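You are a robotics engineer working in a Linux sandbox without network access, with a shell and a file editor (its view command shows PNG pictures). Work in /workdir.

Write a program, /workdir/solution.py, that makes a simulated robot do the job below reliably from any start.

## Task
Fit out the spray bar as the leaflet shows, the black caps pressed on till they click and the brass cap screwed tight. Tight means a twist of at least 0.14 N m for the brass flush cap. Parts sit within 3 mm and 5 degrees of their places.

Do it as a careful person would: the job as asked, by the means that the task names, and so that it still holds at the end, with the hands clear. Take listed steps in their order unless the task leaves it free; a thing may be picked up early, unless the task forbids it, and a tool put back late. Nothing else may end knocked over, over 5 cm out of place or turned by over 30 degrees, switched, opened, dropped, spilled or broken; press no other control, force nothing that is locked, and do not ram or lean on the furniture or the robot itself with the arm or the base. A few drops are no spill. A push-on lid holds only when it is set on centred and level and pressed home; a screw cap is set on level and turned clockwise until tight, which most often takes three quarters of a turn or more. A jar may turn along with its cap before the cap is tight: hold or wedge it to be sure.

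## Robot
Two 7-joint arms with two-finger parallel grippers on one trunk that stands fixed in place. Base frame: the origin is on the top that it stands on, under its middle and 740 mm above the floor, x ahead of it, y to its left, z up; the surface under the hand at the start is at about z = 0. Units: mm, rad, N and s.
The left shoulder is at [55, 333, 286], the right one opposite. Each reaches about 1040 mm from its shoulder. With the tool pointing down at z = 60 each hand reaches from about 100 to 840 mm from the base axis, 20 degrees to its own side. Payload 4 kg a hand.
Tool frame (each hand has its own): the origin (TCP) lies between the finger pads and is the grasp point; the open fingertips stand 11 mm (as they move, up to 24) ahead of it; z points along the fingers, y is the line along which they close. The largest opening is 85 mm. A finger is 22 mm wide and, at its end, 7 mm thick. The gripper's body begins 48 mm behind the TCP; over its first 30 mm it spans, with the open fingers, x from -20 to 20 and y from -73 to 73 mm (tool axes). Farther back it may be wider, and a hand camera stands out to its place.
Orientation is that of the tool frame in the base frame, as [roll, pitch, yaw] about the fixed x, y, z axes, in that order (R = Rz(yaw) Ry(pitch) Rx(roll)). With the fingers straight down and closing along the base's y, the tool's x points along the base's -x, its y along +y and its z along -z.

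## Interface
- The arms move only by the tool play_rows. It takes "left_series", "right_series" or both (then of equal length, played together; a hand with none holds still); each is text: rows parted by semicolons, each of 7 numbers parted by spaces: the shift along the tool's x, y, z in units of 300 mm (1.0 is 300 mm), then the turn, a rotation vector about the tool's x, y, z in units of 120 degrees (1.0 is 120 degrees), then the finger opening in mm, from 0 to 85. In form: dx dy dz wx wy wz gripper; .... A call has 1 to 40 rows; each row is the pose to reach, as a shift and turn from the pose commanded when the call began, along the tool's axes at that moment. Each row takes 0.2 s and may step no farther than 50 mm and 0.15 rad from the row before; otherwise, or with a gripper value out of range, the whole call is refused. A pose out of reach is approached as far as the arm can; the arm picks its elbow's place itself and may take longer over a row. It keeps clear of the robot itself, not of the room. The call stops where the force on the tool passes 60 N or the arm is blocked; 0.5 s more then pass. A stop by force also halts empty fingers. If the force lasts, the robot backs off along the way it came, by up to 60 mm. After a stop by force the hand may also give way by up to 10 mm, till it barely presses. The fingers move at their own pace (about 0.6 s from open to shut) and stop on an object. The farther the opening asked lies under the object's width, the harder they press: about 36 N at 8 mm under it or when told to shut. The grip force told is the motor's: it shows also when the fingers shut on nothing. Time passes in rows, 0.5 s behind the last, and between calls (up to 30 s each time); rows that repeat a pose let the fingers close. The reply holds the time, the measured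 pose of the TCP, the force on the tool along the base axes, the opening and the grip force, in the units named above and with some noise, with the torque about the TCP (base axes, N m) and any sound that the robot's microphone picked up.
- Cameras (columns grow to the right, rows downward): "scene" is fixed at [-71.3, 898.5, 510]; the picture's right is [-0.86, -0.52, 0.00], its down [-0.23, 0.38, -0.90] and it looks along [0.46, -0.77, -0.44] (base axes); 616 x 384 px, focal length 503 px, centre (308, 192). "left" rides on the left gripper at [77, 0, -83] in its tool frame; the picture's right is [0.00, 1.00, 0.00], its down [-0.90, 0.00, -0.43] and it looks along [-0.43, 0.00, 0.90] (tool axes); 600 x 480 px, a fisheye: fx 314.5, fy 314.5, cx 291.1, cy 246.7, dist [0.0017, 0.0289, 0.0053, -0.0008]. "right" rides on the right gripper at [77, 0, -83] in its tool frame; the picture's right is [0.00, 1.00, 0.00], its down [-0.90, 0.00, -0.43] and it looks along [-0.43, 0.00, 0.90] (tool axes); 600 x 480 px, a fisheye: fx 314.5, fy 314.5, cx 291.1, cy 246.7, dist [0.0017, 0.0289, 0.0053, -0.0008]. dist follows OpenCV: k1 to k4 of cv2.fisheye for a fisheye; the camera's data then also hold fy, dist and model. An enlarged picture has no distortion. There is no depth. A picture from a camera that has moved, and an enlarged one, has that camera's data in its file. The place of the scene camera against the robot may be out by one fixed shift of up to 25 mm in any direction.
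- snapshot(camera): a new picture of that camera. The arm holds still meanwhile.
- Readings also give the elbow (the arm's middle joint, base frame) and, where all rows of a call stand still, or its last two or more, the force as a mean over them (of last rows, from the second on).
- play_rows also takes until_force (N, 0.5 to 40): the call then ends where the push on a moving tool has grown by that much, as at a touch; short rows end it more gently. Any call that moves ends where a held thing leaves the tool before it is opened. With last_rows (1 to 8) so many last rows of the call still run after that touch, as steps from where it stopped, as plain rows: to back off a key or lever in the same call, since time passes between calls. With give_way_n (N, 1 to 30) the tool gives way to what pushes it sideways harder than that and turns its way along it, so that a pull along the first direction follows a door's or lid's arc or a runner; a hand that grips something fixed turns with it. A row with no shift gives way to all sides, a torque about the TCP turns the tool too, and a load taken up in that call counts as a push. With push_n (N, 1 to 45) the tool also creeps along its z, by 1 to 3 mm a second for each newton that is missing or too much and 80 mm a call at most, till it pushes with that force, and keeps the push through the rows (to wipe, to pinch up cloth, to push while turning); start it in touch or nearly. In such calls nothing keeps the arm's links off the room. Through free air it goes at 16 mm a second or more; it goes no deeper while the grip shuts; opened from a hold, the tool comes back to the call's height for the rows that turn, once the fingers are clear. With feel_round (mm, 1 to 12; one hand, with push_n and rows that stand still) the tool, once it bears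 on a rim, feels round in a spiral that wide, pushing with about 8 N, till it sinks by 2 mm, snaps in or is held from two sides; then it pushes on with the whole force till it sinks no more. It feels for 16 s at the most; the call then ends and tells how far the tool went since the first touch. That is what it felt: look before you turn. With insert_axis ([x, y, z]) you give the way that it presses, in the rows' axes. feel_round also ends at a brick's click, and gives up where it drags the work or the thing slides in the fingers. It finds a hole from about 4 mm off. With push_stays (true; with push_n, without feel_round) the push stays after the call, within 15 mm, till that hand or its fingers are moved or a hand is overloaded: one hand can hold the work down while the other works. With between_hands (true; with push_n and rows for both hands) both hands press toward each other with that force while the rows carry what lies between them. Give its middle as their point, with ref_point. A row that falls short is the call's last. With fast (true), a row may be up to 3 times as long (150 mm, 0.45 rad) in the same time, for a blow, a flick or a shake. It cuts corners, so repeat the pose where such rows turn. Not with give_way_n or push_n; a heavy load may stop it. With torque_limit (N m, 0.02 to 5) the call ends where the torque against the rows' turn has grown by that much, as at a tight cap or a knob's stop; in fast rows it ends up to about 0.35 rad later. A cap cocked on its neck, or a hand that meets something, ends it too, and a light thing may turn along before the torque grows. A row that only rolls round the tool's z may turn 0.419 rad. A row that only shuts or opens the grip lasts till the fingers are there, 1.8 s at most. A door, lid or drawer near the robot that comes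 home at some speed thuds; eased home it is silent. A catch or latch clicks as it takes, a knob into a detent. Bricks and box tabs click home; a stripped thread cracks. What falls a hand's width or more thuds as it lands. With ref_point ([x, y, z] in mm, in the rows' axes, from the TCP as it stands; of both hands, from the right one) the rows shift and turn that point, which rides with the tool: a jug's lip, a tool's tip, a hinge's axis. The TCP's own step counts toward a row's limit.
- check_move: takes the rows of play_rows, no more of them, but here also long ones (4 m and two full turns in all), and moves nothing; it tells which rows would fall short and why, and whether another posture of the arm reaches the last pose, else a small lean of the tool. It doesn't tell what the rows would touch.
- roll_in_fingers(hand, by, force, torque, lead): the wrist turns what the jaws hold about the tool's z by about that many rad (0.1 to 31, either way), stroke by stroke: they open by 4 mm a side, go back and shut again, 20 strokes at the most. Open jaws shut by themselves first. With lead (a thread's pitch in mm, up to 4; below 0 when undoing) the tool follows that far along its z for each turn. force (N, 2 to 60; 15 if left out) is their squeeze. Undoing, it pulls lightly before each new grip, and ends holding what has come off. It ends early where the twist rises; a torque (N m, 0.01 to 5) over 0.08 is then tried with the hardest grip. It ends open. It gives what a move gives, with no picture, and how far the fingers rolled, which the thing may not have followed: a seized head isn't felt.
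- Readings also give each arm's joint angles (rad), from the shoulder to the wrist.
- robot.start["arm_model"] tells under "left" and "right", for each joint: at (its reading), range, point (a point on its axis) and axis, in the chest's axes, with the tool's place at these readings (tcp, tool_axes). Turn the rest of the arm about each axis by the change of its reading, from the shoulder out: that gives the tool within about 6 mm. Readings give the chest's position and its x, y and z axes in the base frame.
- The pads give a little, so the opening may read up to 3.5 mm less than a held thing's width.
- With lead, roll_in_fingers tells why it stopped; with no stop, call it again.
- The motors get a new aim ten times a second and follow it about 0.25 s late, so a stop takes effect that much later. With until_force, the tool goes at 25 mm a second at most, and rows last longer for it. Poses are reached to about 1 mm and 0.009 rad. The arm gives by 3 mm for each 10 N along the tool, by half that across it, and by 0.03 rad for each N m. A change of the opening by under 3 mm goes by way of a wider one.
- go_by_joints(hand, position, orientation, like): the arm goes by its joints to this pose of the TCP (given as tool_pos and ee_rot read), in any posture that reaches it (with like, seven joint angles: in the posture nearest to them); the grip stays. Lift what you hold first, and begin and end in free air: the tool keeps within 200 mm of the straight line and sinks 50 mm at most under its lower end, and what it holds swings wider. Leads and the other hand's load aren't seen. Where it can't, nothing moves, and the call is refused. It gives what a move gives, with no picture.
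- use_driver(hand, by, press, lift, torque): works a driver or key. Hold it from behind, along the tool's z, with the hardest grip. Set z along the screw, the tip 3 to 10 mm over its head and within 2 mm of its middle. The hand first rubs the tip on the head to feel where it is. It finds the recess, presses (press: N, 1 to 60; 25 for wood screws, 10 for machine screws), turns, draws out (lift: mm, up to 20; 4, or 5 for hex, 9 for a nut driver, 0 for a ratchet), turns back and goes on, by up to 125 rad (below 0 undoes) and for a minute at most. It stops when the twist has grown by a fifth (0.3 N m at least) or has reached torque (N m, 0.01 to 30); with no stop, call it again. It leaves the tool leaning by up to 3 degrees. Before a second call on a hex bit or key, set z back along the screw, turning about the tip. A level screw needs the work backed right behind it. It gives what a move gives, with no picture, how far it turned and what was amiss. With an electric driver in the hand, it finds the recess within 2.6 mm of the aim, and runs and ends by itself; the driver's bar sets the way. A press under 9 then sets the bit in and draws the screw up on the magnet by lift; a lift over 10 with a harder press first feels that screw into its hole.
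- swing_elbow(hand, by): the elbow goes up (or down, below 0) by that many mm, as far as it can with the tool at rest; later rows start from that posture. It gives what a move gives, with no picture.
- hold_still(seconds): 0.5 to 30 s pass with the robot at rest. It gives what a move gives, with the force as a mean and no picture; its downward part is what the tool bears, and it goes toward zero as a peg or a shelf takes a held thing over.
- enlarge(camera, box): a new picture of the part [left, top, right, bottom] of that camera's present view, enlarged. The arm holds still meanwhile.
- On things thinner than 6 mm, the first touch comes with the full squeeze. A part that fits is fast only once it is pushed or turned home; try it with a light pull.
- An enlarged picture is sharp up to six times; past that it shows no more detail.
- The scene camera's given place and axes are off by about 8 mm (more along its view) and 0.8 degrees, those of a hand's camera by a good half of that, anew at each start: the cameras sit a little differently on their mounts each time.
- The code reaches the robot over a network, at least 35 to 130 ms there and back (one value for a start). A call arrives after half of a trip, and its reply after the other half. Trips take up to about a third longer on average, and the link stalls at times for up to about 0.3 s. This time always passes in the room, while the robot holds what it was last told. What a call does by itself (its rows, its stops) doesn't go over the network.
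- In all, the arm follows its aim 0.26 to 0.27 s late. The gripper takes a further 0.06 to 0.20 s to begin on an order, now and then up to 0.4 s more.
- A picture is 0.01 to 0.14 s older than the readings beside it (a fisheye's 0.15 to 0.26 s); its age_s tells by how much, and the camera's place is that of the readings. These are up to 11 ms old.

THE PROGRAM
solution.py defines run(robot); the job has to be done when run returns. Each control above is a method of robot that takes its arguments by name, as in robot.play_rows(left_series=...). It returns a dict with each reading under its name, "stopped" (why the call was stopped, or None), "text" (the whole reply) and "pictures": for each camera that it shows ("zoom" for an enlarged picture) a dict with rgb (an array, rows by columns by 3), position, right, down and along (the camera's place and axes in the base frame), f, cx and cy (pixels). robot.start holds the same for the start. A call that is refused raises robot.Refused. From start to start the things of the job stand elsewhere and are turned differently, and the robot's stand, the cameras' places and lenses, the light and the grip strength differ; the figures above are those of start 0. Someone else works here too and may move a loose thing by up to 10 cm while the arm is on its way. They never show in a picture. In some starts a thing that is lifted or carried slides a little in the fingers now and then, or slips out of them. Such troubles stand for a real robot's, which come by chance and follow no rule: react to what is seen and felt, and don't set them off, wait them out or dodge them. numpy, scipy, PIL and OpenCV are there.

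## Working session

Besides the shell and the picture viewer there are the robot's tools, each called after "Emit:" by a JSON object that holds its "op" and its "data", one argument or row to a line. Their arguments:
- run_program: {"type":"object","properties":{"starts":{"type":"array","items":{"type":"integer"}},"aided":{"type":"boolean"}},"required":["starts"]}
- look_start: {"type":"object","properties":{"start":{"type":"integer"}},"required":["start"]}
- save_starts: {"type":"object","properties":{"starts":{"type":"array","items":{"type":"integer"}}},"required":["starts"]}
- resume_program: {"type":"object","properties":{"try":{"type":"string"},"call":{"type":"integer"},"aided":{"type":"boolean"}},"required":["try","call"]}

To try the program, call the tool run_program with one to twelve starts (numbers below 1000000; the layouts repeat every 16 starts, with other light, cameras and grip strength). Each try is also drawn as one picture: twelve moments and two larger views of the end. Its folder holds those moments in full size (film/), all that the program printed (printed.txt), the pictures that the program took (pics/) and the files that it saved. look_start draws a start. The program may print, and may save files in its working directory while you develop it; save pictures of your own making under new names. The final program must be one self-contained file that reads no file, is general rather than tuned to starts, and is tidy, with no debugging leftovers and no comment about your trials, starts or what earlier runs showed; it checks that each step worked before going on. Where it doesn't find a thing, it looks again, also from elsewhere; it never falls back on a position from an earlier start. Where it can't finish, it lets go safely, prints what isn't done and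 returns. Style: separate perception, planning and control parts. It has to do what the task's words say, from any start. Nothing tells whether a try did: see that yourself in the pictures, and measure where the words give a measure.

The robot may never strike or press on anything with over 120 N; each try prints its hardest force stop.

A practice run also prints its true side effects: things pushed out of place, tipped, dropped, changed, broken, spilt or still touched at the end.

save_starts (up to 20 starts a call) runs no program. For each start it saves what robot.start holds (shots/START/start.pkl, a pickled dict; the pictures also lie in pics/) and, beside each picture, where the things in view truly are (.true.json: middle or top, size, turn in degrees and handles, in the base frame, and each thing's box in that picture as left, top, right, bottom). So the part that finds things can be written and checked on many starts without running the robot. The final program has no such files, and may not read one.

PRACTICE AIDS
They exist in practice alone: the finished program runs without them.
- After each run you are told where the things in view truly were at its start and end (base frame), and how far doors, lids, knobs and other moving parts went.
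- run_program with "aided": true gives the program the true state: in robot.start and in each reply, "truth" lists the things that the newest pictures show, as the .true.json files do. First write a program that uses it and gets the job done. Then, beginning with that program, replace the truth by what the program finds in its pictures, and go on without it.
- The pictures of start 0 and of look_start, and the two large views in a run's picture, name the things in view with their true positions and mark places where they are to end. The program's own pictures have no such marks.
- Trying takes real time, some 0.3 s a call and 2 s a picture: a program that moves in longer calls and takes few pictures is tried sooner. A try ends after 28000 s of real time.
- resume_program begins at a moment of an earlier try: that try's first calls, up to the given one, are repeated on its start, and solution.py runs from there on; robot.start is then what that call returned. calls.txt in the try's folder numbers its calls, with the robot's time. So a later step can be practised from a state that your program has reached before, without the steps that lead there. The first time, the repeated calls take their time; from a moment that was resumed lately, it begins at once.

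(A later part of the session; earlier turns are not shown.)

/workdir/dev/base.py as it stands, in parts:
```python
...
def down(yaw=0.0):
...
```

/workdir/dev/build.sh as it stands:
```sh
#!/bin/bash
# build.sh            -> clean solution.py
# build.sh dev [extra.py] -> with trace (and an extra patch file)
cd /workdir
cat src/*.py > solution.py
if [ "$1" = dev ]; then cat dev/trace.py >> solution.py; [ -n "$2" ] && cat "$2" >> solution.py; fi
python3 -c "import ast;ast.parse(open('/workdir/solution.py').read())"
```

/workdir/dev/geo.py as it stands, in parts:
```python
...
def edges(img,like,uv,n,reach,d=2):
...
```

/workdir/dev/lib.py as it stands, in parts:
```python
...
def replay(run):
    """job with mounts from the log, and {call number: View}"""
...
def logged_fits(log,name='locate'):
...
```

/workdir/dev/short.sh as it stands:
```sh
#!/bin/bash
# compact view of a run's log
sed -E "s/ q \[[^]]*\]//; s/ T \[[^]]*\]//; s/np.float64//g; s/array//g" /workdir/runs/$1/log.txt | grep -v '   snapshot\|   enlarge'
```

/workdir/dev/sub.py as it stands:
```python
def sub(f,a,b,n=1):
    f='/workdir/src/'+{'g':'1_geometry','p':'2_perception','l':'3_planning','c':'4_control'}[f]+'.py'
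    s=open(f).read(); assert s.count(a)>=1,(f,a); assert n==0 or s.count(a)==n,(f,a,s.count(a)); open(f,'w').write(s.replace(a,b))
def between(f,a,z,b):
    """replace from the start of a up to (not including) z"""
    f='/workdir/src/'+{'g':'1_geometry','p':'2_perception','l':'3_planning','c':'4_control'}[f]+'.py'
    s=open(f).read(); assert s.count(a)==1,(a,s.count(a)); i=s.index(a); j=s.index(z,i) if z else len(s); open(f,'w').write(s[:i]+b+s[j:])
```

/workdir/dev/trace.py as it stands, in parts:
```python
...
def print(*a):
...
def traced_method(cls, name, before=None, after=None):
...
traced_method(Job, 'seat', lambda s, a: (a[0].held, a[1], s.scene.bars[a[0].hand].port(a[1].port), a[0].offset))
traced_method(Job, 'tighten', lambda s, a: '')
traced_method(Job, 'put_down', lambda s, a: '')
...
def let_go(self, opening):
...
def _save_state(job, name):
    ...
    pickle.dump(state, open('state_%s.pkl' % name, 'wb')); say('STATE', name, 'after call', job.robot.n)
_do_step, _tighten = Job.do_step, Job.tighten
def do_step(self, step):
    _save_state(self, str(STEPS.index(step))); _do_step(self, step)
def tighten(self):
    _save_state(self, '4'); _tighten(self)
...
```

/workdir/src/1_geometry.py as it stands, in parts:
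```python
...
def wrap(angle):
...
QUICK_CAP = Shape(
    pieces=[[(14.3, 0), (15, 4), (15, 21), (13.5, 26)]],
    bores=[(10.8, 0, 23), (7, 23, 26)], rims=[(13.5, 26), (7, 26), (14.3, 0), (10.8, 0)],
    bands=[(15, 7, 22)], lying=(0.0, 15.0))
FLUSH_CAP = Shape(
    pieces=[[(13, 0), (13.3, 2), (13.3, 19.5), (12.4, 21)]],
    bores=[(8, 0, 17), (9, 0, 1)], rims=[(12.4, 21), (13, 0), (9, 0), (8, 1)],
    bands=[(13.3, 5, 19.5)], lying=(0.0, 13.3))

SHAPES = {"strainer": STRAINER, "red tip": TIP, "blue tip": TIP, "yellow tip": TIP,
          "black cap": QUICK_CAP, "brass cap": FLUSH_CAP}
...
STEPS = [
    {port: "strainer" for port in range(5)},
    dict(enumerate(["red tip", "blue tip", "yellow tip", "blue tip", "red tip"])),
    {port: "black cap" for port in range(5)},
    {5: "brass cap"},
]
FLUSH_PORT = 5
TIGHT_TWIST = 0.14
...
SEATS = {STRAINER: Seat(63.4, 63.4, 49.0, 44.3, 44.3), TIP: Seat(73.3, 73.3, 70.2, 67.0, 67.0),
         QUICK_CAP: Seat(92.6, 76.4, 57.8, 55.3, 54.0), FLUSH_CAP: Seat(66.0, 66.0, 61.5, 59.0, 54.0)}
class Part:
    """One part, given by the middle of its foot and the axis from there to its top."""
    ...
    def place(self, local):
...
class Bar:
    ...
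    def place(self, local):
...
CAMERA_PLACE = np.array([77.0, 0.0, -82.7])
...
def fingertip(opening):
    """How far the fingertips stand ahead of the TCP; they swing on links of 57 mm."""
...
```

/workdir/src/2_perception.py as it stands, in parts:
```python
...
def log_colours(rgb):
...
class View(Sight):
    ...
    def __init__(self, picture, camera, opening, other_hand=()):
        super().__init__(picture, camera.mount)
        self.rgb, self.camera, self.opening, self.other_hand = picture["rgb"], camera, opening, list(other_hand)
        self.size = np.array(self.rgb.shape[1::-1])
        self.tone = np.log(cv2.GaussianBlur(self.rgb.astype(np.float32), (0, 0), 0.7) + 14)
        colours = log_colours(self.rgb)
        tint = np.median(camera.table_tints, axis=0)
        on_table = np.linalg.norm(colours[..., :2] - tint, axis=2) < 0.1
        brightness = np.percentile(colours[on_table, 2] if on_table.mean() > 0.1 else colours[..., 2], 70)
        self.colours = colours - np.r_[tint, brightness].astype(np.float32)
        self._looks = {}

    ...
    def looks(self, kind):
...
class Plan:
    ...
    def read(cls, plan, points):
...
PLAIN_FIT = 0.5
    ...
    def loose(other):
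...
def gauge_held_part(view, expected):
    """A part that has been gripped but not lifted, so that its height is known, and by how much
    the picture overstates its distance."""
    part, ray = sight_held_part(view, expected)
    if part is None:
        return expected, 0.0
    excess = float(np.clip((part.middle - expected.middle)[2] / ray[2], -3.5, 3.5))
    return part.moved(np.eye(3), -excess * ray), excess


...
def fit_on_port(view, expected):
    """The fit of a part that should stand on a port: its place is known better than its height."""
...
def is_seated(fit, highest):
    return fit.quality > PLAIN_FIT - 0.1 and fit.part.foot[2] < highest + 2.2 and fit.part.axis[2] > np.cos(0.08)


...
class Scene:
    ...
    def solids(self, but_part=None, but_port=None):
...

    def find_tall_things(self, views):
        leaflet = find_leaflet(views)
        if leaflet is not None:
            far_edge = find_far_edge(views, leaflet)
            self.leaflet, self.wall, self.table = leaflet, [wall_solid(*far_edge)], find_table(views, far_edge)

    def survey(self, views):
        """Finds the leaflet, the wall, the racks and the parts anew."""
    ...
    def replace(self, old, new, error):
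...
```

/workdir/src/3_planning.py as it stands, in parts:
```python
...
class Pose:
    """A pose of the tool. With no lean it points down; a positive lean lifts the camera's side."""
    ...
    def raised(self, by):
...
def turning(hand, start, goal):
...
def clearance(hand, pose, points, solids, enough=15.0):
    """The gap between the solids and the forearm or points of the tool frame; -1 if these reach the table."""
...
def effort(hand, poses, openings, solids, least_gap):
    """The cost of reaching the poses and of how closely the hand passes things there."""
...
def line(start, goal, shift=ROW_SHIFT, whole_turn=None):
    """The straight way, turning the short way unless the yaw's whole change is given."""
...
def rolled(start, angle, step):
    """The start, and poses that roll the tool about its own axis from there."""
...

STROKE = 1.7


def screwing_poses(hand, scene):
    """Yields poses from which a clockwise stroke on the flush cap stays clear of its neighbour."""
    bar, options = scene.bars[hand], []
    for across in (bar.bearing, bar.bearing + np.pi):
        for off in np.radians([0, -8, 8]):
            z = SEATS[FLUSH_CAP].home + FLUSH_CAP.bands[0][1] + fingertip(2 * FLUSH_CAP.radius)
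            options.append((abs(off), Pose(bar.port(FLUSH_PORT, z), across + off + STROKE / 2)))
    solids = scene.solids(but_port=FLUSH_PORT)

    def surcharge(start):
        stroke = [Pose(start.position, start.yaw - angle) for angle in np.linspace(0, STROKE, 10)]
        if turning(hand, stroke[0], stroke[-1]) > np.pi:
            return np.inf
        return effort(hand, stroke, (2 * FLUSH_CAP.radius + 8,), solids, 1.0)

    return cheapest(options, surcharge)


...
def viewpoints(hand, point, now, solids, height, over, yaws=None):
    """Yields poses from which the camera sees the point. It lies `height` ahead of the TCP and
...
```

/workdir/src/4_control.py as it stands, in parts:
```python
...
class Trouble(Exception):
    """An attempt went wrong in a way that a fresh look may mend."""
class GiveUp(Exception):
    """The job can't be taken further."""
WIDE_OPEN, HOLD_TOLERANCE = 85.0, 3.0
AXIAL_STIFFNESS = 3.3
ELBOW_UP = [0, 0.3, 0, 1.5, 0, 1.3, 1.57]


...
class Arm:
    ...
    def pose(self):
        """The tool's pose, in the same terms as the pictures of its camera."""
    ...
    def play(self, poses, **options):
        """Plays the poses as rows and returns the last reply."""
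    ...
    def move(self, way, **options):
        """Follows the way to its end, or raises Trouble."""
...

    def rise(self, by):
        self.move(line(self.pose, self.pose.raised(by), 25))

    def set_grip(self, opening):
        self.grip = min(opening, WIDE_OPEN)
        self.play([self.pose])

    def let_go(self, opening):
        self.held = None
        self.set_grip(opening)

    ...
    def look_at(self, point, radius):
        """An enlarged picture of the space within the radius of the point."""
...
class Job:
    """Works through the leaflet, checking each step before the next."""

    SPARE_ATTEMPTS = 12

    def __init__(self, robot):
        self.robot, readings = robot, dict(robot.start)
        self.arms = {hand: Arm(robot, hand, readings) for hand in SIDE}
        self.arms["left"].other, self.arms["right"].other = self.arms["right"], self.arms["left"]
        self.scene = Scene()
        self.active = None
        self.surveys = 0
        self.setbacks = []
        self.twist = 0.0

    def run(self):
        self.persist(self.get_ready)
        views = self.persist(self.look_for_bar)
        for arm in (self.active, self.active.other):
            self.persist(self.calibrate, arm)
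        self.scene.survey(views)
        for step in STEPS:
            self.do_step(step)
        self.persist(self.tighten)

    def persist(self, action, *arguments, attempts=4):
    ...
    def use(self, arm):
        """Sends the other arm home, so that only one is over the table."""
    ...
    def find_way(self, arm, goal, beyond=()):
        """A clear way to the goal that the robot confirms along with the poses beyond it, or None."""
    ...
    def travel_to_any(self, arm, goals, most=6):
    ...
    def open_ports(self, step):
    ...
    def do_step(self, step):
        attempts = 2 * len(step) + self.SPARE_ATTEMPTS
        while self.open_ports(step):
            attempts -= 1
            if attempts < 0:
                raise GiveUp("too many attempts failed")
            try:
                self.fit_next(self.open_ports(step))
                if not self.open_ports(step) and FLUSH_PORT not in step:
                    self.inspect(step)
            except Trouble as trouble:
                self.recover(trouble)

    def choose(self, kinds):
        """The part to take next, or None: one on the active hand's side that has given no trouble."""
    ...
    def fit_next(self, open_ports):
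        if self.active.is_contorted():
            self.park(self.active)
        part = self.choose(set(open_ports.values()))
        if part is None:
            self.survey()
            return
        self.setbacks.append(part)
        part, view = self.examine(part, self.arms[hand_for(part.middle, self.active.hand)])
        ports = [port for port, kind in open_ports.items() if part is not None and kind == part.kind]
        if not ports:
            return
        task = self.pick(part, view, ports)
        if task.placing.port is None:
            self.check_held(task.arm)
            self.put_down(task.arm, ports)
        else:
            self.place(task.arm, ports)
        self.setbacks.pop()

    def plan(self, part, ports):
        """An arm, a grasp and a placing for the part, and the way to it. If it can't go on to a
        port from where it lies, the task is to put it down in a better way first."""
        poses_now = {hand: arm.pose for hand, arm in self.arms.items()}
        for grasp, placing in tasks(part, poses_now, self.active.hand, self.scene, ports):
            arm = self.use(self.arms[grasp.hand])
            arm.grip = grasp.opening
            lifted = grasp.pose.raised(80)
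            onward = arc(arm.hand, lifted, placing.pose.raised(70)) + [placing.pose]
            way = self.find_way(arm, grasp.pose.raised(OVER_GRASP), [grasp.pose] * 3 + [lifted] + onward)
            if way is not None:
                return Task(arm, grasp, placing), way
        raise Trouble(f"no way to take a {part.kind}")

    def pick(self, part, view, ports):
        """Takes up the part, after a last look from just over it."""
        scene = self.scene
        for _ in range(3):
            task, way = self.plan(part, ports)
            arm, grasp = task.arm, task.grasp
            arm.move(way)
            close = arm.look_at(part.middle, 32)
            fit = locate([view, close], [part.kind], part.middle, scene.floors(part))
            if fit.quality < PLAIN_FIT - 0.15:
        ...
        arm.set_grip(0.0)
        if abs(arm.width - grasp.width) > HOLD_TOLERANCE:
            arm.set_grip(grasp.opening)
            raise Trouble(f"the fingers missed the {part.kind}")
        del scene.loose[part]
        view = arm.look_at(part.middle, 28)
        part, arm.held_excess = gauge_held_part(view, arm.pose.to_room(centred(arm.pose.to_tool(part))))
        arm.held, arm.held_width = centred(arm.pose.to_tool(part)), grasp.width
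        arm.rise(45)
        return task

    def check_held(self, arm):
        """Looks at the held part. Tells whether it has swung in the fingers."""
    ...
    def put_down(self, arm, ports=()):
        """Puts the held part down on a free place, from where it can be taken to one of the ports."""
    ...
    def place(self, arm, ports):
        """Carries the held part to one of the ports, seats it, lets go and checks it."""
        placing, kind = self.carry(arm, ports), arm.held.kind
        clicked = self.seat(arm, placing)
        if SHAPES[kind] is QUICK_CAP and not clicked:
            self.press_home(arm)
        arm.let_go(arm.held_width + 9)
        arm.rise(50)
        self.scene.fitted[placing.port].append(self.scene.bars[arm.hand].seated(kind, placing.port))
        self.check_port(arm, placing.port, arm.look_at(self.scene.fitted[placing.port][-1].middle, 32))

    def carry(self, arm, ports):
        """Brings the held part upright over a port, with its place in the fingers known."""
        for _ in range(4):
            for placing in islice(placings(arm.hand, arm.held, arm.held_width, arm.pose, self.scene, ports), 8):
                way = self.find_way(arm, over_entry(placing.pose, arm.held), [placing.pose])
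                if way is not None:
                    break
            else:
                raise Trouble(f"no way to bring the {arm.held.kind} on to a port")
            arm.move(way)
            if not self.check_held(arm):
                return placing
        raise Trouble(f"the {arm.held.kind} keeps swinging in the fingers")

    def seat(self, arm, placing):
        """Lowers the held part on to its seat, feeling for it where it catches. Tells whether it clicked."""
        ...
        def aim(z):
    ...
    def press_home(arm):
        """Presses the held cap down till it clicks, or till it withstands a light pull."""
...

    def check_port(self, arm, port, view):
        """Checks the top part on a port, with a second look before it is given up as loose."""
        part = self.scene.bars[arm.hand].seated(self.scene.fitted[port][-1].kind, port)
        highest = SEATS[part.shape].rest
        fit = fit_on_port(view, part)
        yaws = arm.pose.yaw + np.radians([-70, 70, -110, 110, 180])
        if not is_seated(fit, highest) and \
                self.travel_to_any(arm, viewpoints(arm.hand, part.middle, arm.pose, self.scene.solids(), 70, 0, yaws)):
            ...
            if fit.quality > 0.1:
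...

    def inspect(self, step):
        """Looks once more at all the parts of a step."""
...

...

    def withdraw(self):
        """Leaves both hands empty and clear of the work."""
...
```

```bash
cd /workdir; cat > dev/seats.py <<'E'
import sys,re
for run in sys.argv[1:]:
    cur=None; last_t=0
    for l in open(f'/workdir/runs/{run}/log.txt'):
        m=re.search(r't=([\d.]+)',l)
        if l.startswith('> seat'):
            kind=l[8:l.index('[')]; cur=[kind]; t0=last_t
        elif cur is not None and 'LETGO' in l:
            print(run,' '.join(cur),'|',re.search(r'foot-port (\[.*?\])',l).group(1),re.search(r'lean.*',l).group(0),'%.0fs'%(last_t-t0)); cur=None
        elif cur is not None and m and ' play ' in l:
            z=float(re.search(r"\} \[(.*?)\]|  \[(.*?)\]",l).group(0).strip('} []').split()[2])
            tag='F' if 'feel_round' in l else 'L' if "'until_force': 9" in l else 'u' if "'until_force': 5" in l else 'P' if 'until_force' in l else 'm'
            cur.append(tag if tag=='u' and 'stopped' not in l else '%s%.1f%s%s'%(tag,z,'!' if "'stopped'" in l else '','*' if 'snap' in l or 'click' in l else ''))
        elif l.startswith('!!'): print(run,l.strip()[:100])
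        if m: last_t=float(m.group(1))
E
python3 dev/seats.py 011_start8 011_start6 | uniq | head -50; cat dev/lib.py | head -80; cat dev/t9.py
```

```text
011_start8 strainer u u L87.8 | [-0.1 -0.6 43.8] lean 0 5s
011_start8 strainer u L88.7 | [-0.2 -0.6 43.7] lean 0 4s
011_start8 strainer u u u L89.1 | [-0.3  0.5 45.9] lean -40 6s
011_start8 strainer u u u L89.8! | [-0.1  0.2 43.8] lean -10 6s
011_start8 strainer u u u L88.2! | [ 0.1  0.2 44.7] lean 0 6s
011_start8 blue tip u u L102.2 | [ 0.6  0.7 66.6] lean -10 4s
011_start8 red tip u L103.5 | [-0.5 -0.5 66.6] lean -21 3s
011_start8 blue tip u u u L105.3 | [ 0.8  0.1 66.7] lean 0 5s
011_start8 red tip u u u L101.0 | [ 0.4  0.3 66. ] lean 0 5s
011_start8 yellow tip u u u L101.5 | [ 0.1  0.5 66. ] lean 0 5s
011_start8 black cap u u u L84.4 P82.8* | [-0.4  0.7 53.8] lean 1 8s
011_start8 black cap u u u L84.8 P83.5* | [ 0.2  1.  54. ] lean 0 8s
011_start8 black cap u u u L88.1 P86.8* | [-0.1 -0.9 53.6] lean 10 8s
011_start8 black cap u u u L93.7! F85.0!* | [-0.4 -0.9 54.2] lean 10 9s
011_start8 black cap u u u L95.8! F86.4!* | [-0.3 -1.2 53.7] lean -20 14s
011_start8 !! Trying again: the fingers missed the brass cap
011_start8 brass cap u u u L93.9! F84.2 | [-0.5  0.3 56.2] lean 0 22s
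011_start8 !! Trying again: the brass cap did not come tight
011_start8 !! Stopping: tighten failed 4 times.
011_start8 !! Not done: tightening the brass cap.
011_start6 strainer u u L88.0 | [ 0.3 -0.3 43.8] lean 0 5s
011_start6 strainer u u L88.1 | [ 0.2 -0.3 44.2] lean 0 5s
011_start6 strainer u u u L88.5 | [-0.3  0.4 44.1] lean 0 5s
011_start6 strainer u L89.5 | [-0.4  0.3 44.4] lean -10 4s
011_start6 strainer u u u L89.2 | [-0.4 -0.1 44. ] lean -20 6s
011_start6 blue tip u u L102.4 | [ 1.1  0.  66.4] lean 0 4s
011_start6 red tip u93.1! L83.8! F82.8 L82.9! F80.6 | [ 0.   1.4 69.3] lean -67 40s
011_start6 !! Trying again: the left hand did not get there: out of reach
011_start6 red tip u u L101.1 | [ 0.5 -0.7 66.9] lean 0 4s
011_start6 yellow tip u u u L100.9 | [ 0.5  1.1 66.1] lean 0 5s
011_start6 blue tip u u u L103.0 | [-0.1 -0.3 65.9] lean -10 5s
011_start6 !! Stopping: too many attempts failed.
011_start6 !! Not done: red tip on port 1, black cap on port 1, black cap on port 2, black cap on port 3, black
import glob,pickle,json,time,sys
for f in sorted(glob.glob('/workdir/src/*.py')): exec(compile(open(f).read(),f,'exec'))
from mont import mont
np.set_printoptions(precision=2,suppress=True,linewidth=170)
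def draw(view,part,label='',crop=True,gain=1.3):
    c=view.project(part.middle); h=28*view.scale(part.middle); s=400/(2*h)
    M=np.array([[s,0,200-s*c[0]],[0,s,200-s*c[1]]])
    im=cv2.convertScaleAbs(cv2.warpAffine(view.rgb[:,:,::-1].copy(),M,(400,400),flags=cv2.INTER_CUBIC),alpha=gain)
    e=part_edges(view,part,70)
    for p,o in zip(e.pixels,e.on_outline): cv2.circle(im,tuple(np.round((p@M[:,:2].T+M[:,2])*8).astype(int)),10,(255,0,255) if o else (255,255,0),-1,16,3)
    for i,l in enumerate(label.split('\n')): cv2.putText(im,l,(3,15+16*i),0,.5,(0,255,255),1)
    return im
def truth_of(i):
    T={}
    for c in ('scene','left','right'):
        for t in json.load(open(f'/workdir/shots/{i}/pics/000_{c}.true.json'))['things']: T[(t['name'],tuple(t['centre']))]=t
    return list(T.values())
KIND={'nozzle strainer':'strainer','red nozzle tip':'red tip','blue nozzle tip':'blue tip','yellow nozzle tip':'yellow tip','quick cap':'black cap','brass flush cap':'brass cap'}
def load(run):
    start,rec=pickle.load(open(f'/workdir/runs/{run}/rec.pkl','rb'))
    for n,kw,r in rec:
        if isinstance(r,dict):
            for p in (r.get('pictures') or {}).values(): p['rgb']=cv2.imdecode(p['rgb'],-1)
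    return start,rec
def rot_of(r,h): return Rotation.from_euler('xyz',r[h+'_ee_rot']).as_matrix()
import re
class Fake:
    Refused=KeyError
    def __init__(s,start): s.start=start
def replay(run):
    """job with mounts from the log, and {call number: View}"""
    start,rec=load(run); job=Job(Fake(start)); V={}
    for a in job.arms.values(): a.look_around(start)
    log=open(f'/workdir/runs/{run}/log.txt').read().split('\n'); h=None
    for l in log:
        m=re.search(r"enlarge \{'camera': '(\w+)'",l)
        if m: h=m.group(1)
        if l.strip().startswith('calibrate'):
            x=[float(v) for v in re.findall(r'-?\d+\.\d*',l.replace('float64',''))]
            job.arms[h].camera.mount=np.array(x[:6])/[1,1,1,1e3,1e3,1e3]; job.scene.bar=job.scene.bars[h]=Bar(*x[6:9])
    for i,(n,kw,r) in enumerate(rec):
        if n=='snapshot': V[i+1]=job.arms[kw['camera']].look_around(r)
        elif n=='enlarge': V[i+1]=job.arms[kw['camera']]._view(r['pictures']['zoom'])
        elif isinstance(r,dict) and 'left_tool_pos' in r: job.arms['left'].readings.update(r)
    return job,V,log
def logged_fits(log,name='locate'):
    n=None
    for l in log:
        m=re.match(r'(\d+) +enlarge',l)
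        if m: n=int(m.group(1))
        m=re.search(name+r' Fit\(part=([a-z ]+)\[(.*?)\]\[(.*?)\], quality=([\d.]+)',l)
        if m: yield n,Part(m.group(1),np.array(m.group(2).split(),float),np.array(m.group(3).split(),float)),float(m.group(4))
from lib import *
# regress radius/height corrections of each profile node from parts standing on the table
data={}
for run in sys.argv[1:]:
    job,V,log=replay(run)
    for n,p,q in logged_fits(log):
        if q<0.6 or p.axis[2]<0.98 or abs(p.foot[2])>5.5: continue
        v=V[n]; p0=Part(p.kind,v.on_plane(v.project(p.middle),p.shape.length/2)*[1,1,0])
        p=refine([v],p0,resting_prior(p0,0.01,0.0005),(2,1,0.6))
        free=refine([v],p,resting_prior(p,5,0.0005),(1,0.6,0.6))
        data.setdefault(p.shape,[]).append((v,p,free.foot[2],np.linalg.norm(v.place-p.middle)))
for shape,D in data.items():
    nodes=np.unique(np.vstack([shape.profile,shape.rims]),axis=0); A=[];B=[];W=[]
    print(D[0][1].kind,len(D),'free z / dist %',np.array([100*d[2]/d[3] for d in D]).round(1))
    for j,(v,p,_,_) in enumerate(D):
        e=part_edges(v,p,140); sc=v.scale(p.middle); off,st=seek_edges(v,p.kind,e,0.8*sc)
        r=np.hypot(*e.local[:,:2].T); rad=unit(e.local*[1,1,0])
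        d=lambda dl:((v.project(p.place(e.local+0.1*dl))-e.pixels)*e.across).sum(1)/0.1/sc
        k=np.linalg.norm((np.c_[r,e.local[:,2]][:,None]-nodes)*[3,1],axis=2).argmin(1)
        a=np.zeros((len(r),2*len(nodes)+2*len(D))); a[np.arange(len(r)),2*k]=d(rad); a[np.arange(len(r)),2*k+1]=d(UP)
        a[:,2*len(nodes)+2*j]=d(np.array([1,0,0])); a[:,2*len(nodes)+2*j+1]=d(np.array([0,1,0]))
        A.append(a);B.append(off/sc);W.append(st)
    A=np.vstack(A);B=np.concatenate(B);W=np.concatenate(W); x=np.zeros(A.shape[1])
    for it in range(10):
        w=np.sqrt(W/(1+((A@x-B)/0.15)**2)); x=np.linalg.lstsq(np.vstack([A*w[:,None],np.diag([0.5,2]*len(nodes)+[0.01]*(2*len(D)))]),np.r_[B*w,np.zeros(A.shape[1])],rcond=None)[0]
    for k,nd in enumerate(nodes): print('   ',nd,'->',(nd+x[2*k:2*k+2]).round(2),int((np.abs(A[:,2*k])>0).sum()))
```

```bash
cd /workdir/dev; python3 t9.py 011_start8 011_start6 2>&1 | tail -50; dev/short.sh 2>/dev/null; grep fit_on_port ../runs/011_start8/log.txt | sed -E 's/.*part=//; s/quality=(....).*/\1/' | awk '{printf "%s; ", $0} END{print ""}' | cut -c1-2500
```

```text
strainer 18 free z / dist % [ 0.  -0.3 -0.1 -0.3  0.3 -0.2  0.1 -0.4  0.1 -0.4  0.1 -0.4  0.1 -0.6  0.1 -0.7  0.1 -0.8]
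    [5. 0.] -> [ 5.23 -0.03] 38
    [ 5.  27.9] -> [ 5.   27.72] 766
    [ 6.  28.9] -> [ 6.04 28.77] 918
    [6.1 1.8] -> [6.17 1.61] 362
    [ 6.1 19.3] -> [ 5.99 19.3 ] 13
    [ 9.4 28.9] -> [ 9.23 28.77] 126
    [ 9.6 19.3] -> [ 9.58 19.74] 531
    [ 9.6 28.8] -> [ 9.76 29.  ] 285
    [ 9.75 28.4 ] -> [ 9.76 28.21] 1762
blue tip 18 free z / dist % [ 0.  -0.5 -0.5 -0.1  0.2 -0.3  0.2 -0.2  0.1 -0.1  0.2 -0.5  0.  -0.3  0.3 -0.4 -0.5 -1. ]
    [ 1.75 25.5 ] -> [ 1.72 25.56] 270
    [3.7 0. ] -> [3.7 0. ] 0
    [4.7 1.2] -> [4.7 1.2] 0
    [4.7 6.2] -> [4.7 6.2] 0
    [ 5.  25.5] -> [ 4.97 25.48] 859
    [6.35 9.3 ] -> [6.35 9.3 ] 0
    [ 6.35 22.  ] -> [ 6.3 21.7] 222
    [9.6 6.2] -> [9.51 6.15] 614
    [9.75 9.3 ] -> [9.74 9.51] 1798
black cap 9 free z / dist % [-0.2  0.3 -0.4 -0.3 -0.2 -0.3 -0.5 -0.1 -0.1]
    [ 7. 26.] -> [ 7.06 25.96] 351
    [10.8  0. ] -> [11.34  0.02] 69
    [13.5 26. ] -> [13.4  25.96] 697
    [14.3  0. ] -> [14.72  0.18] 161
    [15.  4.] -> [15.22  3.88] 191
    [15. 21.] -> [15.01 20.78] 665
brass cap 4 free z / dist % [ 0.6 -0.   0.9  0.4]
    [8. 1.] -> [8. 1.] 0
    [9. 0.] -> [9. 0.] 0
    [12.4 21. ] -> [12.05 21.21] 286
    [13.  0.] -> [13.18  0.03] 76
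    [13.3  2. ] -> [13.48  1.99] 51
    [13.3 19.5] -> [13.41 19.26] 381
strainer[314.5  57.   43.8][-0.02 -0.01  1.  ], 0.80; strainer[314.5  11.   43.6][-0. -0.  1.], 0.80; strainer[314.5 103.   44.1][-0.01  0.    1.  ], 0.73; strainer[314.6 195.   43.7][ 0. -0.  1.], 0.81; strainer[314.6 149.   44. ][-0.01  0.01  1.  ], 0.79; strainer[314.6  57.   44.3][0.01 0.   1.  ], 0.87; strainer[314.6  11.   43.9][0.01 0.   1.  ], 0.78; strainer[314.6 195.   44.9][-0. -0.  1.], 0.86; strainer[314.5 149.   44.4][-0.01  0.01  1.  ], 0.84; strainer[314.6 103.   43. ][-0.  0.  1.], 0.78; blue tip[315.3  58.1  65.3][0.01 0.   1.  ], 0.96; red tip[315.1  12.1  66.1][-0.02 -0.01  1.  ], 0.96; blue tip[315.4 150.1  67.8][ 0.02 -0.    1.  ], 0.90; red tip[315.1 196.1  65.7][-0. -0.  1.], 0.90; yellow tip[315.1 104.1  65.4][-0.01 -0.    1.  ], 0.94; blue tip[315.3  58.1  65.1][0.01 0.   1.  ], 0.94; red tip[315.1  12.1  65.1][-0.02 -0.    1.  ], 0.85; red tip[315.3 196.   66.9][ 0.02 -0.01  1.  ], 0.90; blue tip[315.3 150.1  64.5][ 0.02 -0.    1.  ], 0.93; yellow tip[315.3 104.1  65.8][ 0.01 -0.    1.  ], 0.96; black cap[315.2 104.1  53.4][-0.   -0.01  1.  ], 0.69; black cap[315.2  12.1  52.9][-0.01 -0.01  1.  ], 0.73; black cap[314.5  57.   53.2][-0.01  0.    1.  ], 0.62; black cap[314.6 195.   53.8][-0.01  0.01  1.  ], 0.69; black cap[315.2 150.   52.3][0.   0.01 1.  ], 0.65; black cap[315.2  58.   52.7][-0.01  0.    1.  ], 0.69; black cap[315.2  12.   52.9][-0.02 -0.    1.  ], 0.57; black cap[315.1 196.   52.8][0. 0. 1.], 0.79; black cap[315.2 150.   52.8][ 0. -0.  1.], 0.60; black cap[315.3 104.   52.9][ 0.   -0.01  1.  ], 0.68; brass cap[315.3 -34.   56.7][-0.01  0.02  1.  ], 0.73; 
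```

```bash
cd /workdir/dev; cat > /tmp/e.py <<'E'
import sys; sys.path.insert(0,'/workdir/dev')
from sub import *
sub('g','''pieces=[[(14.3, 0), (15, 4), (15, 21), (13.5, 26)]],
    bores=[(10.8, 0, 23), (7, 23, 26)], rims=[(13.5, 26), (7, 26), (14.3, 0), (10.8, 0)],''',
'''pieces=[[(14.6, 0), (15.1, 4), (15, 21), (13.4, 26)]],
    bores=[(11.2, 0, 23), (7, 23, 26)], rims=[(13.4, 26), (7, 26), (14.6, 0), (11.2, 0)],''')
sub('g','''pieces=[[(13, 0), (13.3, 2), (13.3, 19.5), (12.4, 21)]],
    bores=[(8, 0, 17), (9, 0, 1)], rims=[(12.4, 21), (13, 0), (9, 0), (8, 1)],
    bands=[(13.3, 5, 19.5)], lying=(0.0, 13.3))''','''pieces=[[(13.1, 0), (13.4, 2), (13.4, 19.3), (12.1, 21)]],
    bores=[(8, 0, 17), (9, 0, 1)], rims=[(12.1, 21), (13.1, 0), (9, 0), (8, 1)],
    bands=[(13.4, 5, 19.3)], lying=(0.0, 13.4))''')
sub('c','''    def rise(self, by):
        self.move(line(self.pose, self.pose.raised(by), 25))
''','''    def rise(self, by):
        goal = self.pose.raised(by)
        reply = self.play(line(self.pose, goal, 25))
        if reply["stopped"] or self.pose.position[2] < goal.position[2] - 15:
            raise Trouble(f"the {self.hand} hand did not come up: {reply['stopped'] or 'out of reach'}")

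    def is_held_down(self):
        """Whether what the fingers hold withstands a light pull."""
        return bool(self.play(line(self.pose, self.pose.raised(8), 2), until_force=8)["stopped"])
''')
sub('c','''        for step in STEPS:
            self.do_step(step)
        self.persist(self.tighten)
''','''        for step in STEPS[:-1]:
            self.do_step(step)
        self.persist(self.fit_flush_cap)
''')
sub('c','''        self.surveys = 0
''','''        self.surveys, self.searches = 0, 0
''')
sub('c','''        if part is None:
            self.survey()
            return
        self.setbacks.append(part)
''','''        if part is None:
            self.search(open_ports)
            return
        self.setbacks.append(part)
''')
between('c','''        task = self.pick(part, view, ports)
''','''    def plan(self, part, ports):''','''        port = self.scene.port_under(part)
        if port in ports and part.shape is not QUICK_CAP:
            del self.scene.loose[part]
            self.book(self.active, part.kind, port)
            return
        arm, _, placing = self.pick(part, view, ports)
        if port in ports and arm.is_held_down():
            self.leave(arm, port)
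        else:
            arm.rise(45)
            if placing.port is None:
                self.check_held(arm)
                self.put_down(arm, ports)
            else:
                self.place(arm, ports)
        self.setbacks.pop()

    def search(self, open_ports):
        """Looks for missing parts: all over the table, then on the ports, where one may have dropped in."""
        self.searches += 1
        if self.searches > self.MOST_SEARCHES:
            raise GiveUp(f"no {' or '.join(sorted(set(open_ports.values())))} was found")
        self.survey()
        arm = self.active
        for port, kind in open_ports.items():
            part = self.scene.bars[arm.hand].seated(kind, port)
            if self.choose({kind}) is None and \\
                    self.travel_to_any(arm, viewpoints(arm.hand, part.middle, arm.pose, self.scene.solids(), 70, 0)):
                fit = fit_on_port(arm.look_at(part.middle, 32), part)
                if fit.quality > PLAIN_FIT - 0.1:
                    self.scene.loose[fit.part] = 1.0

''')
sub('c','''    SPARE_ATTEMPTS = 12
''','''    SPARE_ATTEMPTS, MOST_SEARCHES, MOST_STROKES = 12, 4, 24
''')
sub('c','''        """Takes up the part, after a last look from just over it."""''','''        """Grips the part, after a last look from just over it."""''')
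sub('c','''        arm.rise(45)
        return task
''','''        return task
''')
between('c','''        """Carries the held part to one of the ports, seats it, lets go and checks it."""''','''    def carry(self, arm, ports):''',
'''        """Carries the held part to one of the ports and seats it."""
        placing = self.carry(arm, ports)
        clicked = self.seat(arm, placing)
        if arm.held.shape is QUICK_CAP and not clicked:
            self.press_home(arm)
        self.leave(arm, placing.port)

    def leave(self, arm, port):
        """Lets go of a part that has been seated, and checks it."""
        part = self.book(arm, arm.held.kind, port)
        arm.let_go(arm.held_width + 9)
        arm.rise(50)
        self.check_port(arm, port, arm.look_at(part.middle, 32))

    def book(self, arm, kind, port):
        self.scene.fitted[port].append(self.scene.bars[arm.hand].seated(kind, port))
        self.searches = 0
        return self.scene.fitted[port][-1]

''')
between('c','''    def check_port(self, arm, port, view):''','''        fit = fit_on_port(view, part)''','''    def check_port(self, arm, port, view, highest=None):
        """Checks the top part on a port, with a second look before it is given up as loose."""
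        part = self.scene.bars[arm.hand].seated(self.scene.fitted[port][-1].kind, port)
        highest = highest or SEATS[part.shape].rest
''')
between('c','''    def tighten(self):''','''    def withdraw(self):''','''    def fit_flush_cap(self):
        """Sets the brass cap on, screws it tight and sees that it has gone right down."""
        self.do_step(STEPS[-1])
        arm, start = self.reach_flush_cap()
        twist = self.screw(arm, start)
        arm.rise(50)
        cap = self.scene.fitted[FLUSH_PORT][-1]
        self.check_port(arm, FLUSH_PORT, arm.look_at(cap.middle, 32), SEATS[FLUSH_CAP].home)
        if twist < SURE_TWIST:
            raise Trouble("the brass cap did not come tight")
        self.twist = twist

    def reach_flush_cap(self):
        """Brings open fingers round the brass cap. Returns the arm and the pose at which a stroke starts."""
        for arm in (self.active, self.active.other):
            for start in screwing_poses(arm.hand, self.scene):
                self.use(arm).grip = SCREWING_OPENING
                way = self.find_way(arm, start.raised(40), [start] + line(start, Pose(start.position, start.yaw - STROKE)))
                if way is not None:
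                    arm.move(way)
                    arm.move(line(arm.pose, start, 5), until_force=5)
                    return arm, start
        raise Trouble("no way to turn the brass cap")

    def screw(self, arm, start):
        """Runs the cap down with a light grip and, where that meets resistance or has long met none,
        goes on slowly with the hardest. Returns the twist that the cap has borne."""
        firmly, twist = False, 0.0
        for stroke in range(self.MOST_STROKES):
            arm.set_grip(0.0 if firmly else 2 * FLUSH_CAP.radius - 5)
            if abs(arm.width - 2 * FLUSH_CAP.radius) > HOLD_TOLERANCE:
                raise Trouble("the brass cap is not between the fingers")
            if firmly:
                twist, firmly = arm.twist_up_to(AIMED_TWIST), False
            else:
                reply = arm.play(rolled(arm.pose.raised(-0.7), STROKE, 0.25), torque_limit=0.08)
                firmly = bool(reply["stopped"]) or stroke > self.MOST_STROKES / 2
            arm.set_grip(SCREWING_OPENING)
            if twist >= SURE_TWIST:
                break
            arm.move(rolled(Pose(start.position, arm.pose.yaw), wrap(arm.pose.yaw - start.yaw), 0.4))
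        return twist

''')
sub('c','''    def set_grip(self, opening):''','''    def twist_up_to(self, aim):
        """Turns slowly clockwise, seen from above, until the twist reaches the aim. Returns the twist reached."""
        self.play([self.pose] * 3)
        poses = rolled(self.pose, 0.7, 0.02)
        reply = self.play(poses + poses[-1:] * 3, torque_limit=max(aim + self.read("wrist_torque")[2], 0.05))
        return aim if "torque" in (reply["stopped"] or "") else -float(self.read("wrist_torque")[2])

    def set_grip(self, opening):''')
sub('c','''AXIAL_STIFFNESS = 3.3
''','''AXIAL_STIFFNESS = 3.3
AIMED_TWIST, SURE_TWIST = 1.5 * TIGHT_TWIST, 1.25 * TIGHT_TWIST
''')
sub('c','''                if not self.open_ports(step) and FLUSH_PORT not in step:
                    self.inspect(step)''','''                if not self.open_ports(step) and FLUSH_PORT not in step:
                    self.inspect()''')
sub('c','def inspect(self, step):','def inspect(self):')
sub('l','''STROKE = 1.7
''','''STROKE, SCREWING_OPENING = 1.7, 2 * FLUSH_CAP.radius + 8
''')
sub('l','''z = SEATS[FLUSH_CAP].home + FLUSH_CAP.bands[0][1] + fingertip(2 * FLUSH_CAP.radius)''','''z = SEATS[FLUSH_CAP].rest + 2 + fingertip(2 * FLUSH_CAP.radius)''')
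sub('l','''(2 * FLUSH_CAP.radius + 8,), solids, 1.0)''','''(SCREWING_OPENING,), solids, 1.0)''')
sub('p','''    def find_tall_things(self, views):''','''    def port_under(self, part):
        """The port on which the part has been set, or None."""
        seated = part.axis[2] > np.cos(0.08) and part.foot[2] < SEATS[part.shape].rest + 3
        return next((k for k in range(6) if seated and np.linalg.norm((self.bar.port(k) - part.foot)[:2]) < 4), None)

    def find_tall_things(self, views):''')
E
python3 /tmp/e.py; cd ..; python3 - <<'E'
import re
s=open('/workdir/dev/trace.py').read()
s=s.replace("traced_method(Job, 'tighten', lambda s, a: '')","traced_method(Job, 'screw', lambda s, a: a[1], lambda s, r: r)\ntraced_method(Job, 'search', lambda s, a: a[0])")
i=s.index("_do_step, _tighten =")
s=s[:i]+'''_do_step = Job.do_step
def do_step(self, step):
    import os
    if not os.path.exists('state_%d.pkl' % STEPS.index(step)): _save_state(self, str(STEPS.index(step)))
    _do_step(self, step)
Job.do_step = do_step
'''
open('/workdir/dev/trace.py','w').write(s)
E
cat > dev/t12.py <<'E'
from lib import *
# false positives of fit_on_port: try the later kinds on pictures of ports that lack them
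for run in sys.argv[1:]:
    job,V,log=replay(run); out={}
    for n,p,q in logged_fits(log,'fit_on_port'):
        k=min(range(6),key=lambda k:np.linalg.norm((job.scene.bar.port(k)-p.foot)[:2]))
        nxt={'strainer':['red tip','blue tip','yellow tip'],'black cap':[],'brass cap':[]}.get(p.kind,['black cap'])
        for kind in nxt+[p.kind]:
            f=fit_on_port(V[n],Part(kind,np.r_[p.foot[:2],SEATS[SHAPES[kind]].home])); out.setdefault((p.kind,kind),[]).append((round(f.quality,2),round(f.part.foot[2],1)))
        if k==4 and p.kind!='brass cap':
            f=fit_on_port(V[n],job.scene.bar.seated('brass cap',5)); out.setdefault(('bare','brass'),[]).append((round(f.quality,2),round(f.part.foot[2],1)))
    for k,v in out.items(): print(k,np.array(v)[:,0],np.array(v)[:,1] if k[0]==k[1] or k[0]=='bare' else '')
E
cd dev; python3 t12.py 011_start8
```

```text
('strainer', 'red tip') [0. 0. 0. 0. 0. 0. 0. 0. 0. 0.] 
('strainer', 'blue tip') [0. 0. 0. 0. 0. 0. 0. 0. 0. 0.] 
('strainer', 'yellow tip') [0.   0.   0.43 0.1  0.   0.   0.   0.   0.   0.12] 
('strainer', 'strainer') [0.81 0.8  0.74 0.81 0.79 0.88 0.78 0.86 0.85 0.78] [43.8 43.7 44.1 43.7 44.  44.3 43.9 44.9 44.4 43. ]
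('bare', 'brass') [0.   0.24 0.   0.26 0.56 0.39] [54.  52.9 54.  51.9 60.3 50.3]
('blue tip', 'black cap') [0.   0.   0.13 0.09] 
('blue tip', 'blue tip') [0.97 0.91 0.95 0.93] [65.3 67.8 65.2 64.7]
('red tip', 'black cap') [0.   0.   0.17 0.14] 
('red tip', 'red tip') [0.96 0.9  0.87 0.9 ] [66.  65.8 65.2 66.8]
('yellow tip', 'black cap') [0. 0.] 
('yellow tip', 'yellow tip') [0.94 0.96] [65.5 65.8]
('black cap', 'black cap') [0.69 0.76 0.67 0.66 0.69 0.69 0.61 0.81 0.67 0.73] [53.8 53.4 53.6 54.1 52.8 52.9 53.3 53.1 53.4 53.3]
('brass cap', 'brass cap') [0.78] [57.]
```

```bash
cd /workdir/dev; grep -n -B1 "fit_held_part q 0\.[0-5]" ../runs/011_start*/log.txt | cut -c1-200; grep -h "fit_held_part" ../runs/011_start*/log.txt | awk '{printf "%s ", $3}'
```

```text
../runs/011_start8/log.txt-324-262     enlarge {'camera': 'right', 'box': [222, 243, 370, 391]}
../runs/011_start8/log.txt:325:      fit_held_part q 0.00 shift [-0.1  -0.16  0.66] tilt [-0. -0.  0.] 0.1s
0.95 0.92 0.91 0.87 0.85 0.90 0.94 0.88 0.89 0.87 1.00 0.99 0.90 0.93 0.95 0.95 0.99 0.99 0.98 1.00 0.98 0.95 0.89 0.91 0.86 0.90 0.80 0.80 0.92 0.90 0.91 0.89 0.98 0.99 0.98 0.99 0.96 0.96 1.00 1.00 0.00 0.98 0.93 0.93 0.71 0.92 0.89 0.79 0.92 0.84 0.90 0.87 0.95 0.93 
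```

```bash
cd /workdir/dev; cat > /tmp/v.py <<'E'
import sys; sys.path.insert(0,'/workdir/dev')
from lib import *
job,V,log=replay('011_start8')
ims=[]
for n in sorted(V):
    if 255<=n<=276 and V[n].dist is None:
        v=V[n]; c=v.colours; tint=np.median(v.camera.table_tints,axis=0)
        on=np.linalg.norm(log_colours(v.rgb)[...,:2]-tint,axis=2)<0.1
        y=c[...,1]>0.25
        print(n,v.rgb.shape,'on_table',on.mean().round(2),'yellowish',y.mean().round(2),np.percentile(c[y],[25,50,75],axis=0).T.round(2).tolist() if y.any() else '')
        a=cv2.resize(v.rgb[:,:,::-1],(300,300)); b=cv2.cvtColor(cv2.resize((v.looks('yellow tip')*255).astype(np.uint8),(300,300)),cv2.COLOR_GRAY2BGR)
        ims.append(np.vstack([a,b]))
cv2.imwrite('/workdir/view/a.png',np.hstack(ims))
E
python3 /tmp/v.py
```

```text
256 (600, 600, 3) on_table 0.82 yellowish 0.04 [[0.11, 0.12, 0.13], [0.84, 1.03, 1.08], [-0.52, -0.19, -0.06]]
259 (600, 600, 3) on_table 0.53 yellowish 0.17 [[-0.87, -0.59, 0.11], [0.28, 0.44, 0.74], [-1.22, -0.94, -0.84]]
262 (600, 600, 3) on_table 0.23 yellowish 0.27 [[-1.01, -0.87, -0.65], [0.31, 0.35, 0.71], [-1.64, -1.09, -1.02]]
266 (600, 600, 3) on_table 0.33 yellowish 0.16 [[0.02, 0.12, 0.15], [0.39, 0.62, 1.07], [-1.4, -0.89, -0.62]]
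273 (600, 600, 3) on_table 0.46 yellowish 0.18 [[0.1, 0.12, 0.14], [0.56, 0.73, 1.07], [-0.77, -0.45, -0.14]]
276 (600, 600, 3) on_table 0.72 yellowish 0.04 [[0.1, 0.12, 0.14], [0.59, 0.7, 0.93], [-0.92, -0.63, -0.3]]
```

View /workdir/view/a.png

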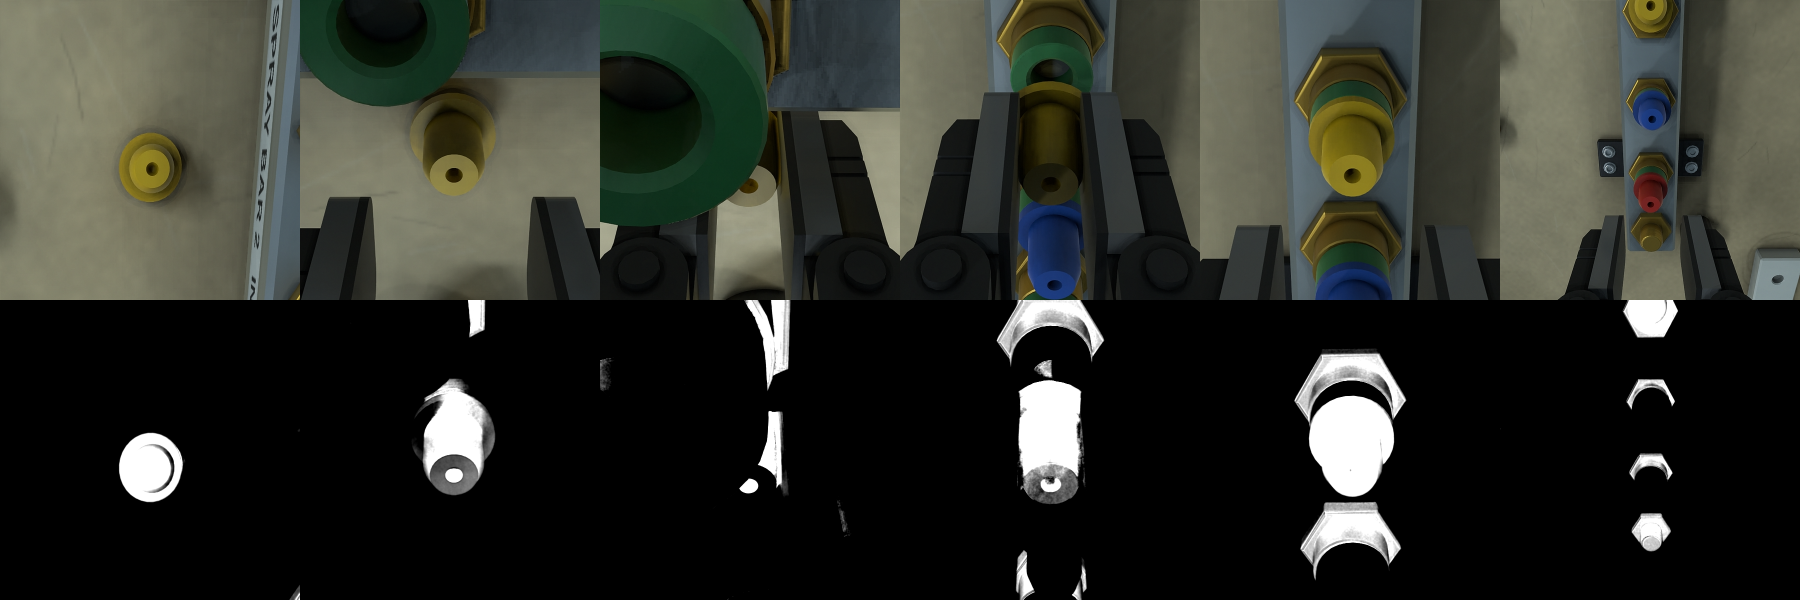

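```bash
cd /workdir/dev; cat > /tmp/e.py <<'E'
import sys; sys.path.insert(0,'/workdir/dev')
from sub import *
sub('l','''        return effort(grasp.hand, poses, (grasp.opening, grasp.width), solids, 0.5) \\
            + 0.05 * turning(grasp.hand, poses_now[grasp.hand], grasp.pose)
''','''        line_of_sight = np.linspace(grasp.held.middle, CAMERA_PLACE, 16)[4:]
        hidden = clearance(grasp.hand, grasp.pose, line_of_sight, solids) < 6
        return effort(grasp.hand, poses, (grasp.opening, grasp.width), solids, 0.5) + 0.8 * hidden \\
            + 0.05 * turning(grasp.hand, poses_now[grasp.hand], grasp.pose)
''')
sub('p','''    return fit.quality > PLAIN_FIT - 0.1 and fit.part.foot[2] < highest + 2.2 and fit.part.axis[2] > np.cos(0.08)''',
'''    """Whether the part shows on its port, upright and low enough. Black on grey makes the faintest edges."""
    plain = fit.quality > PLAIN_FIT - 0.15 * (fit.part.shape is QUICK_CAP)
    return plain and fit.part.foot[2] < highest + 2.2 and fit.part.axis[2] > np.cos(0.08)''')
sub('c','''                if fit.quality > PLAIN_FIT - 0.1:
                    self.scene.loose''','''                if fit.quality > PLAIN_FIT:
                    self.scene.loose''')
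sub('c','''                raise Trouble("the brass cap is not between the fingers")''','''                self.scene.fitted[FLUSH_PORT].clear()
                raise Trouble("the brass cap is not between the fingers")''')
E
python3 /tmp/e.py; cd ..; dev/build.sh dev
```

```text
(no output)
```

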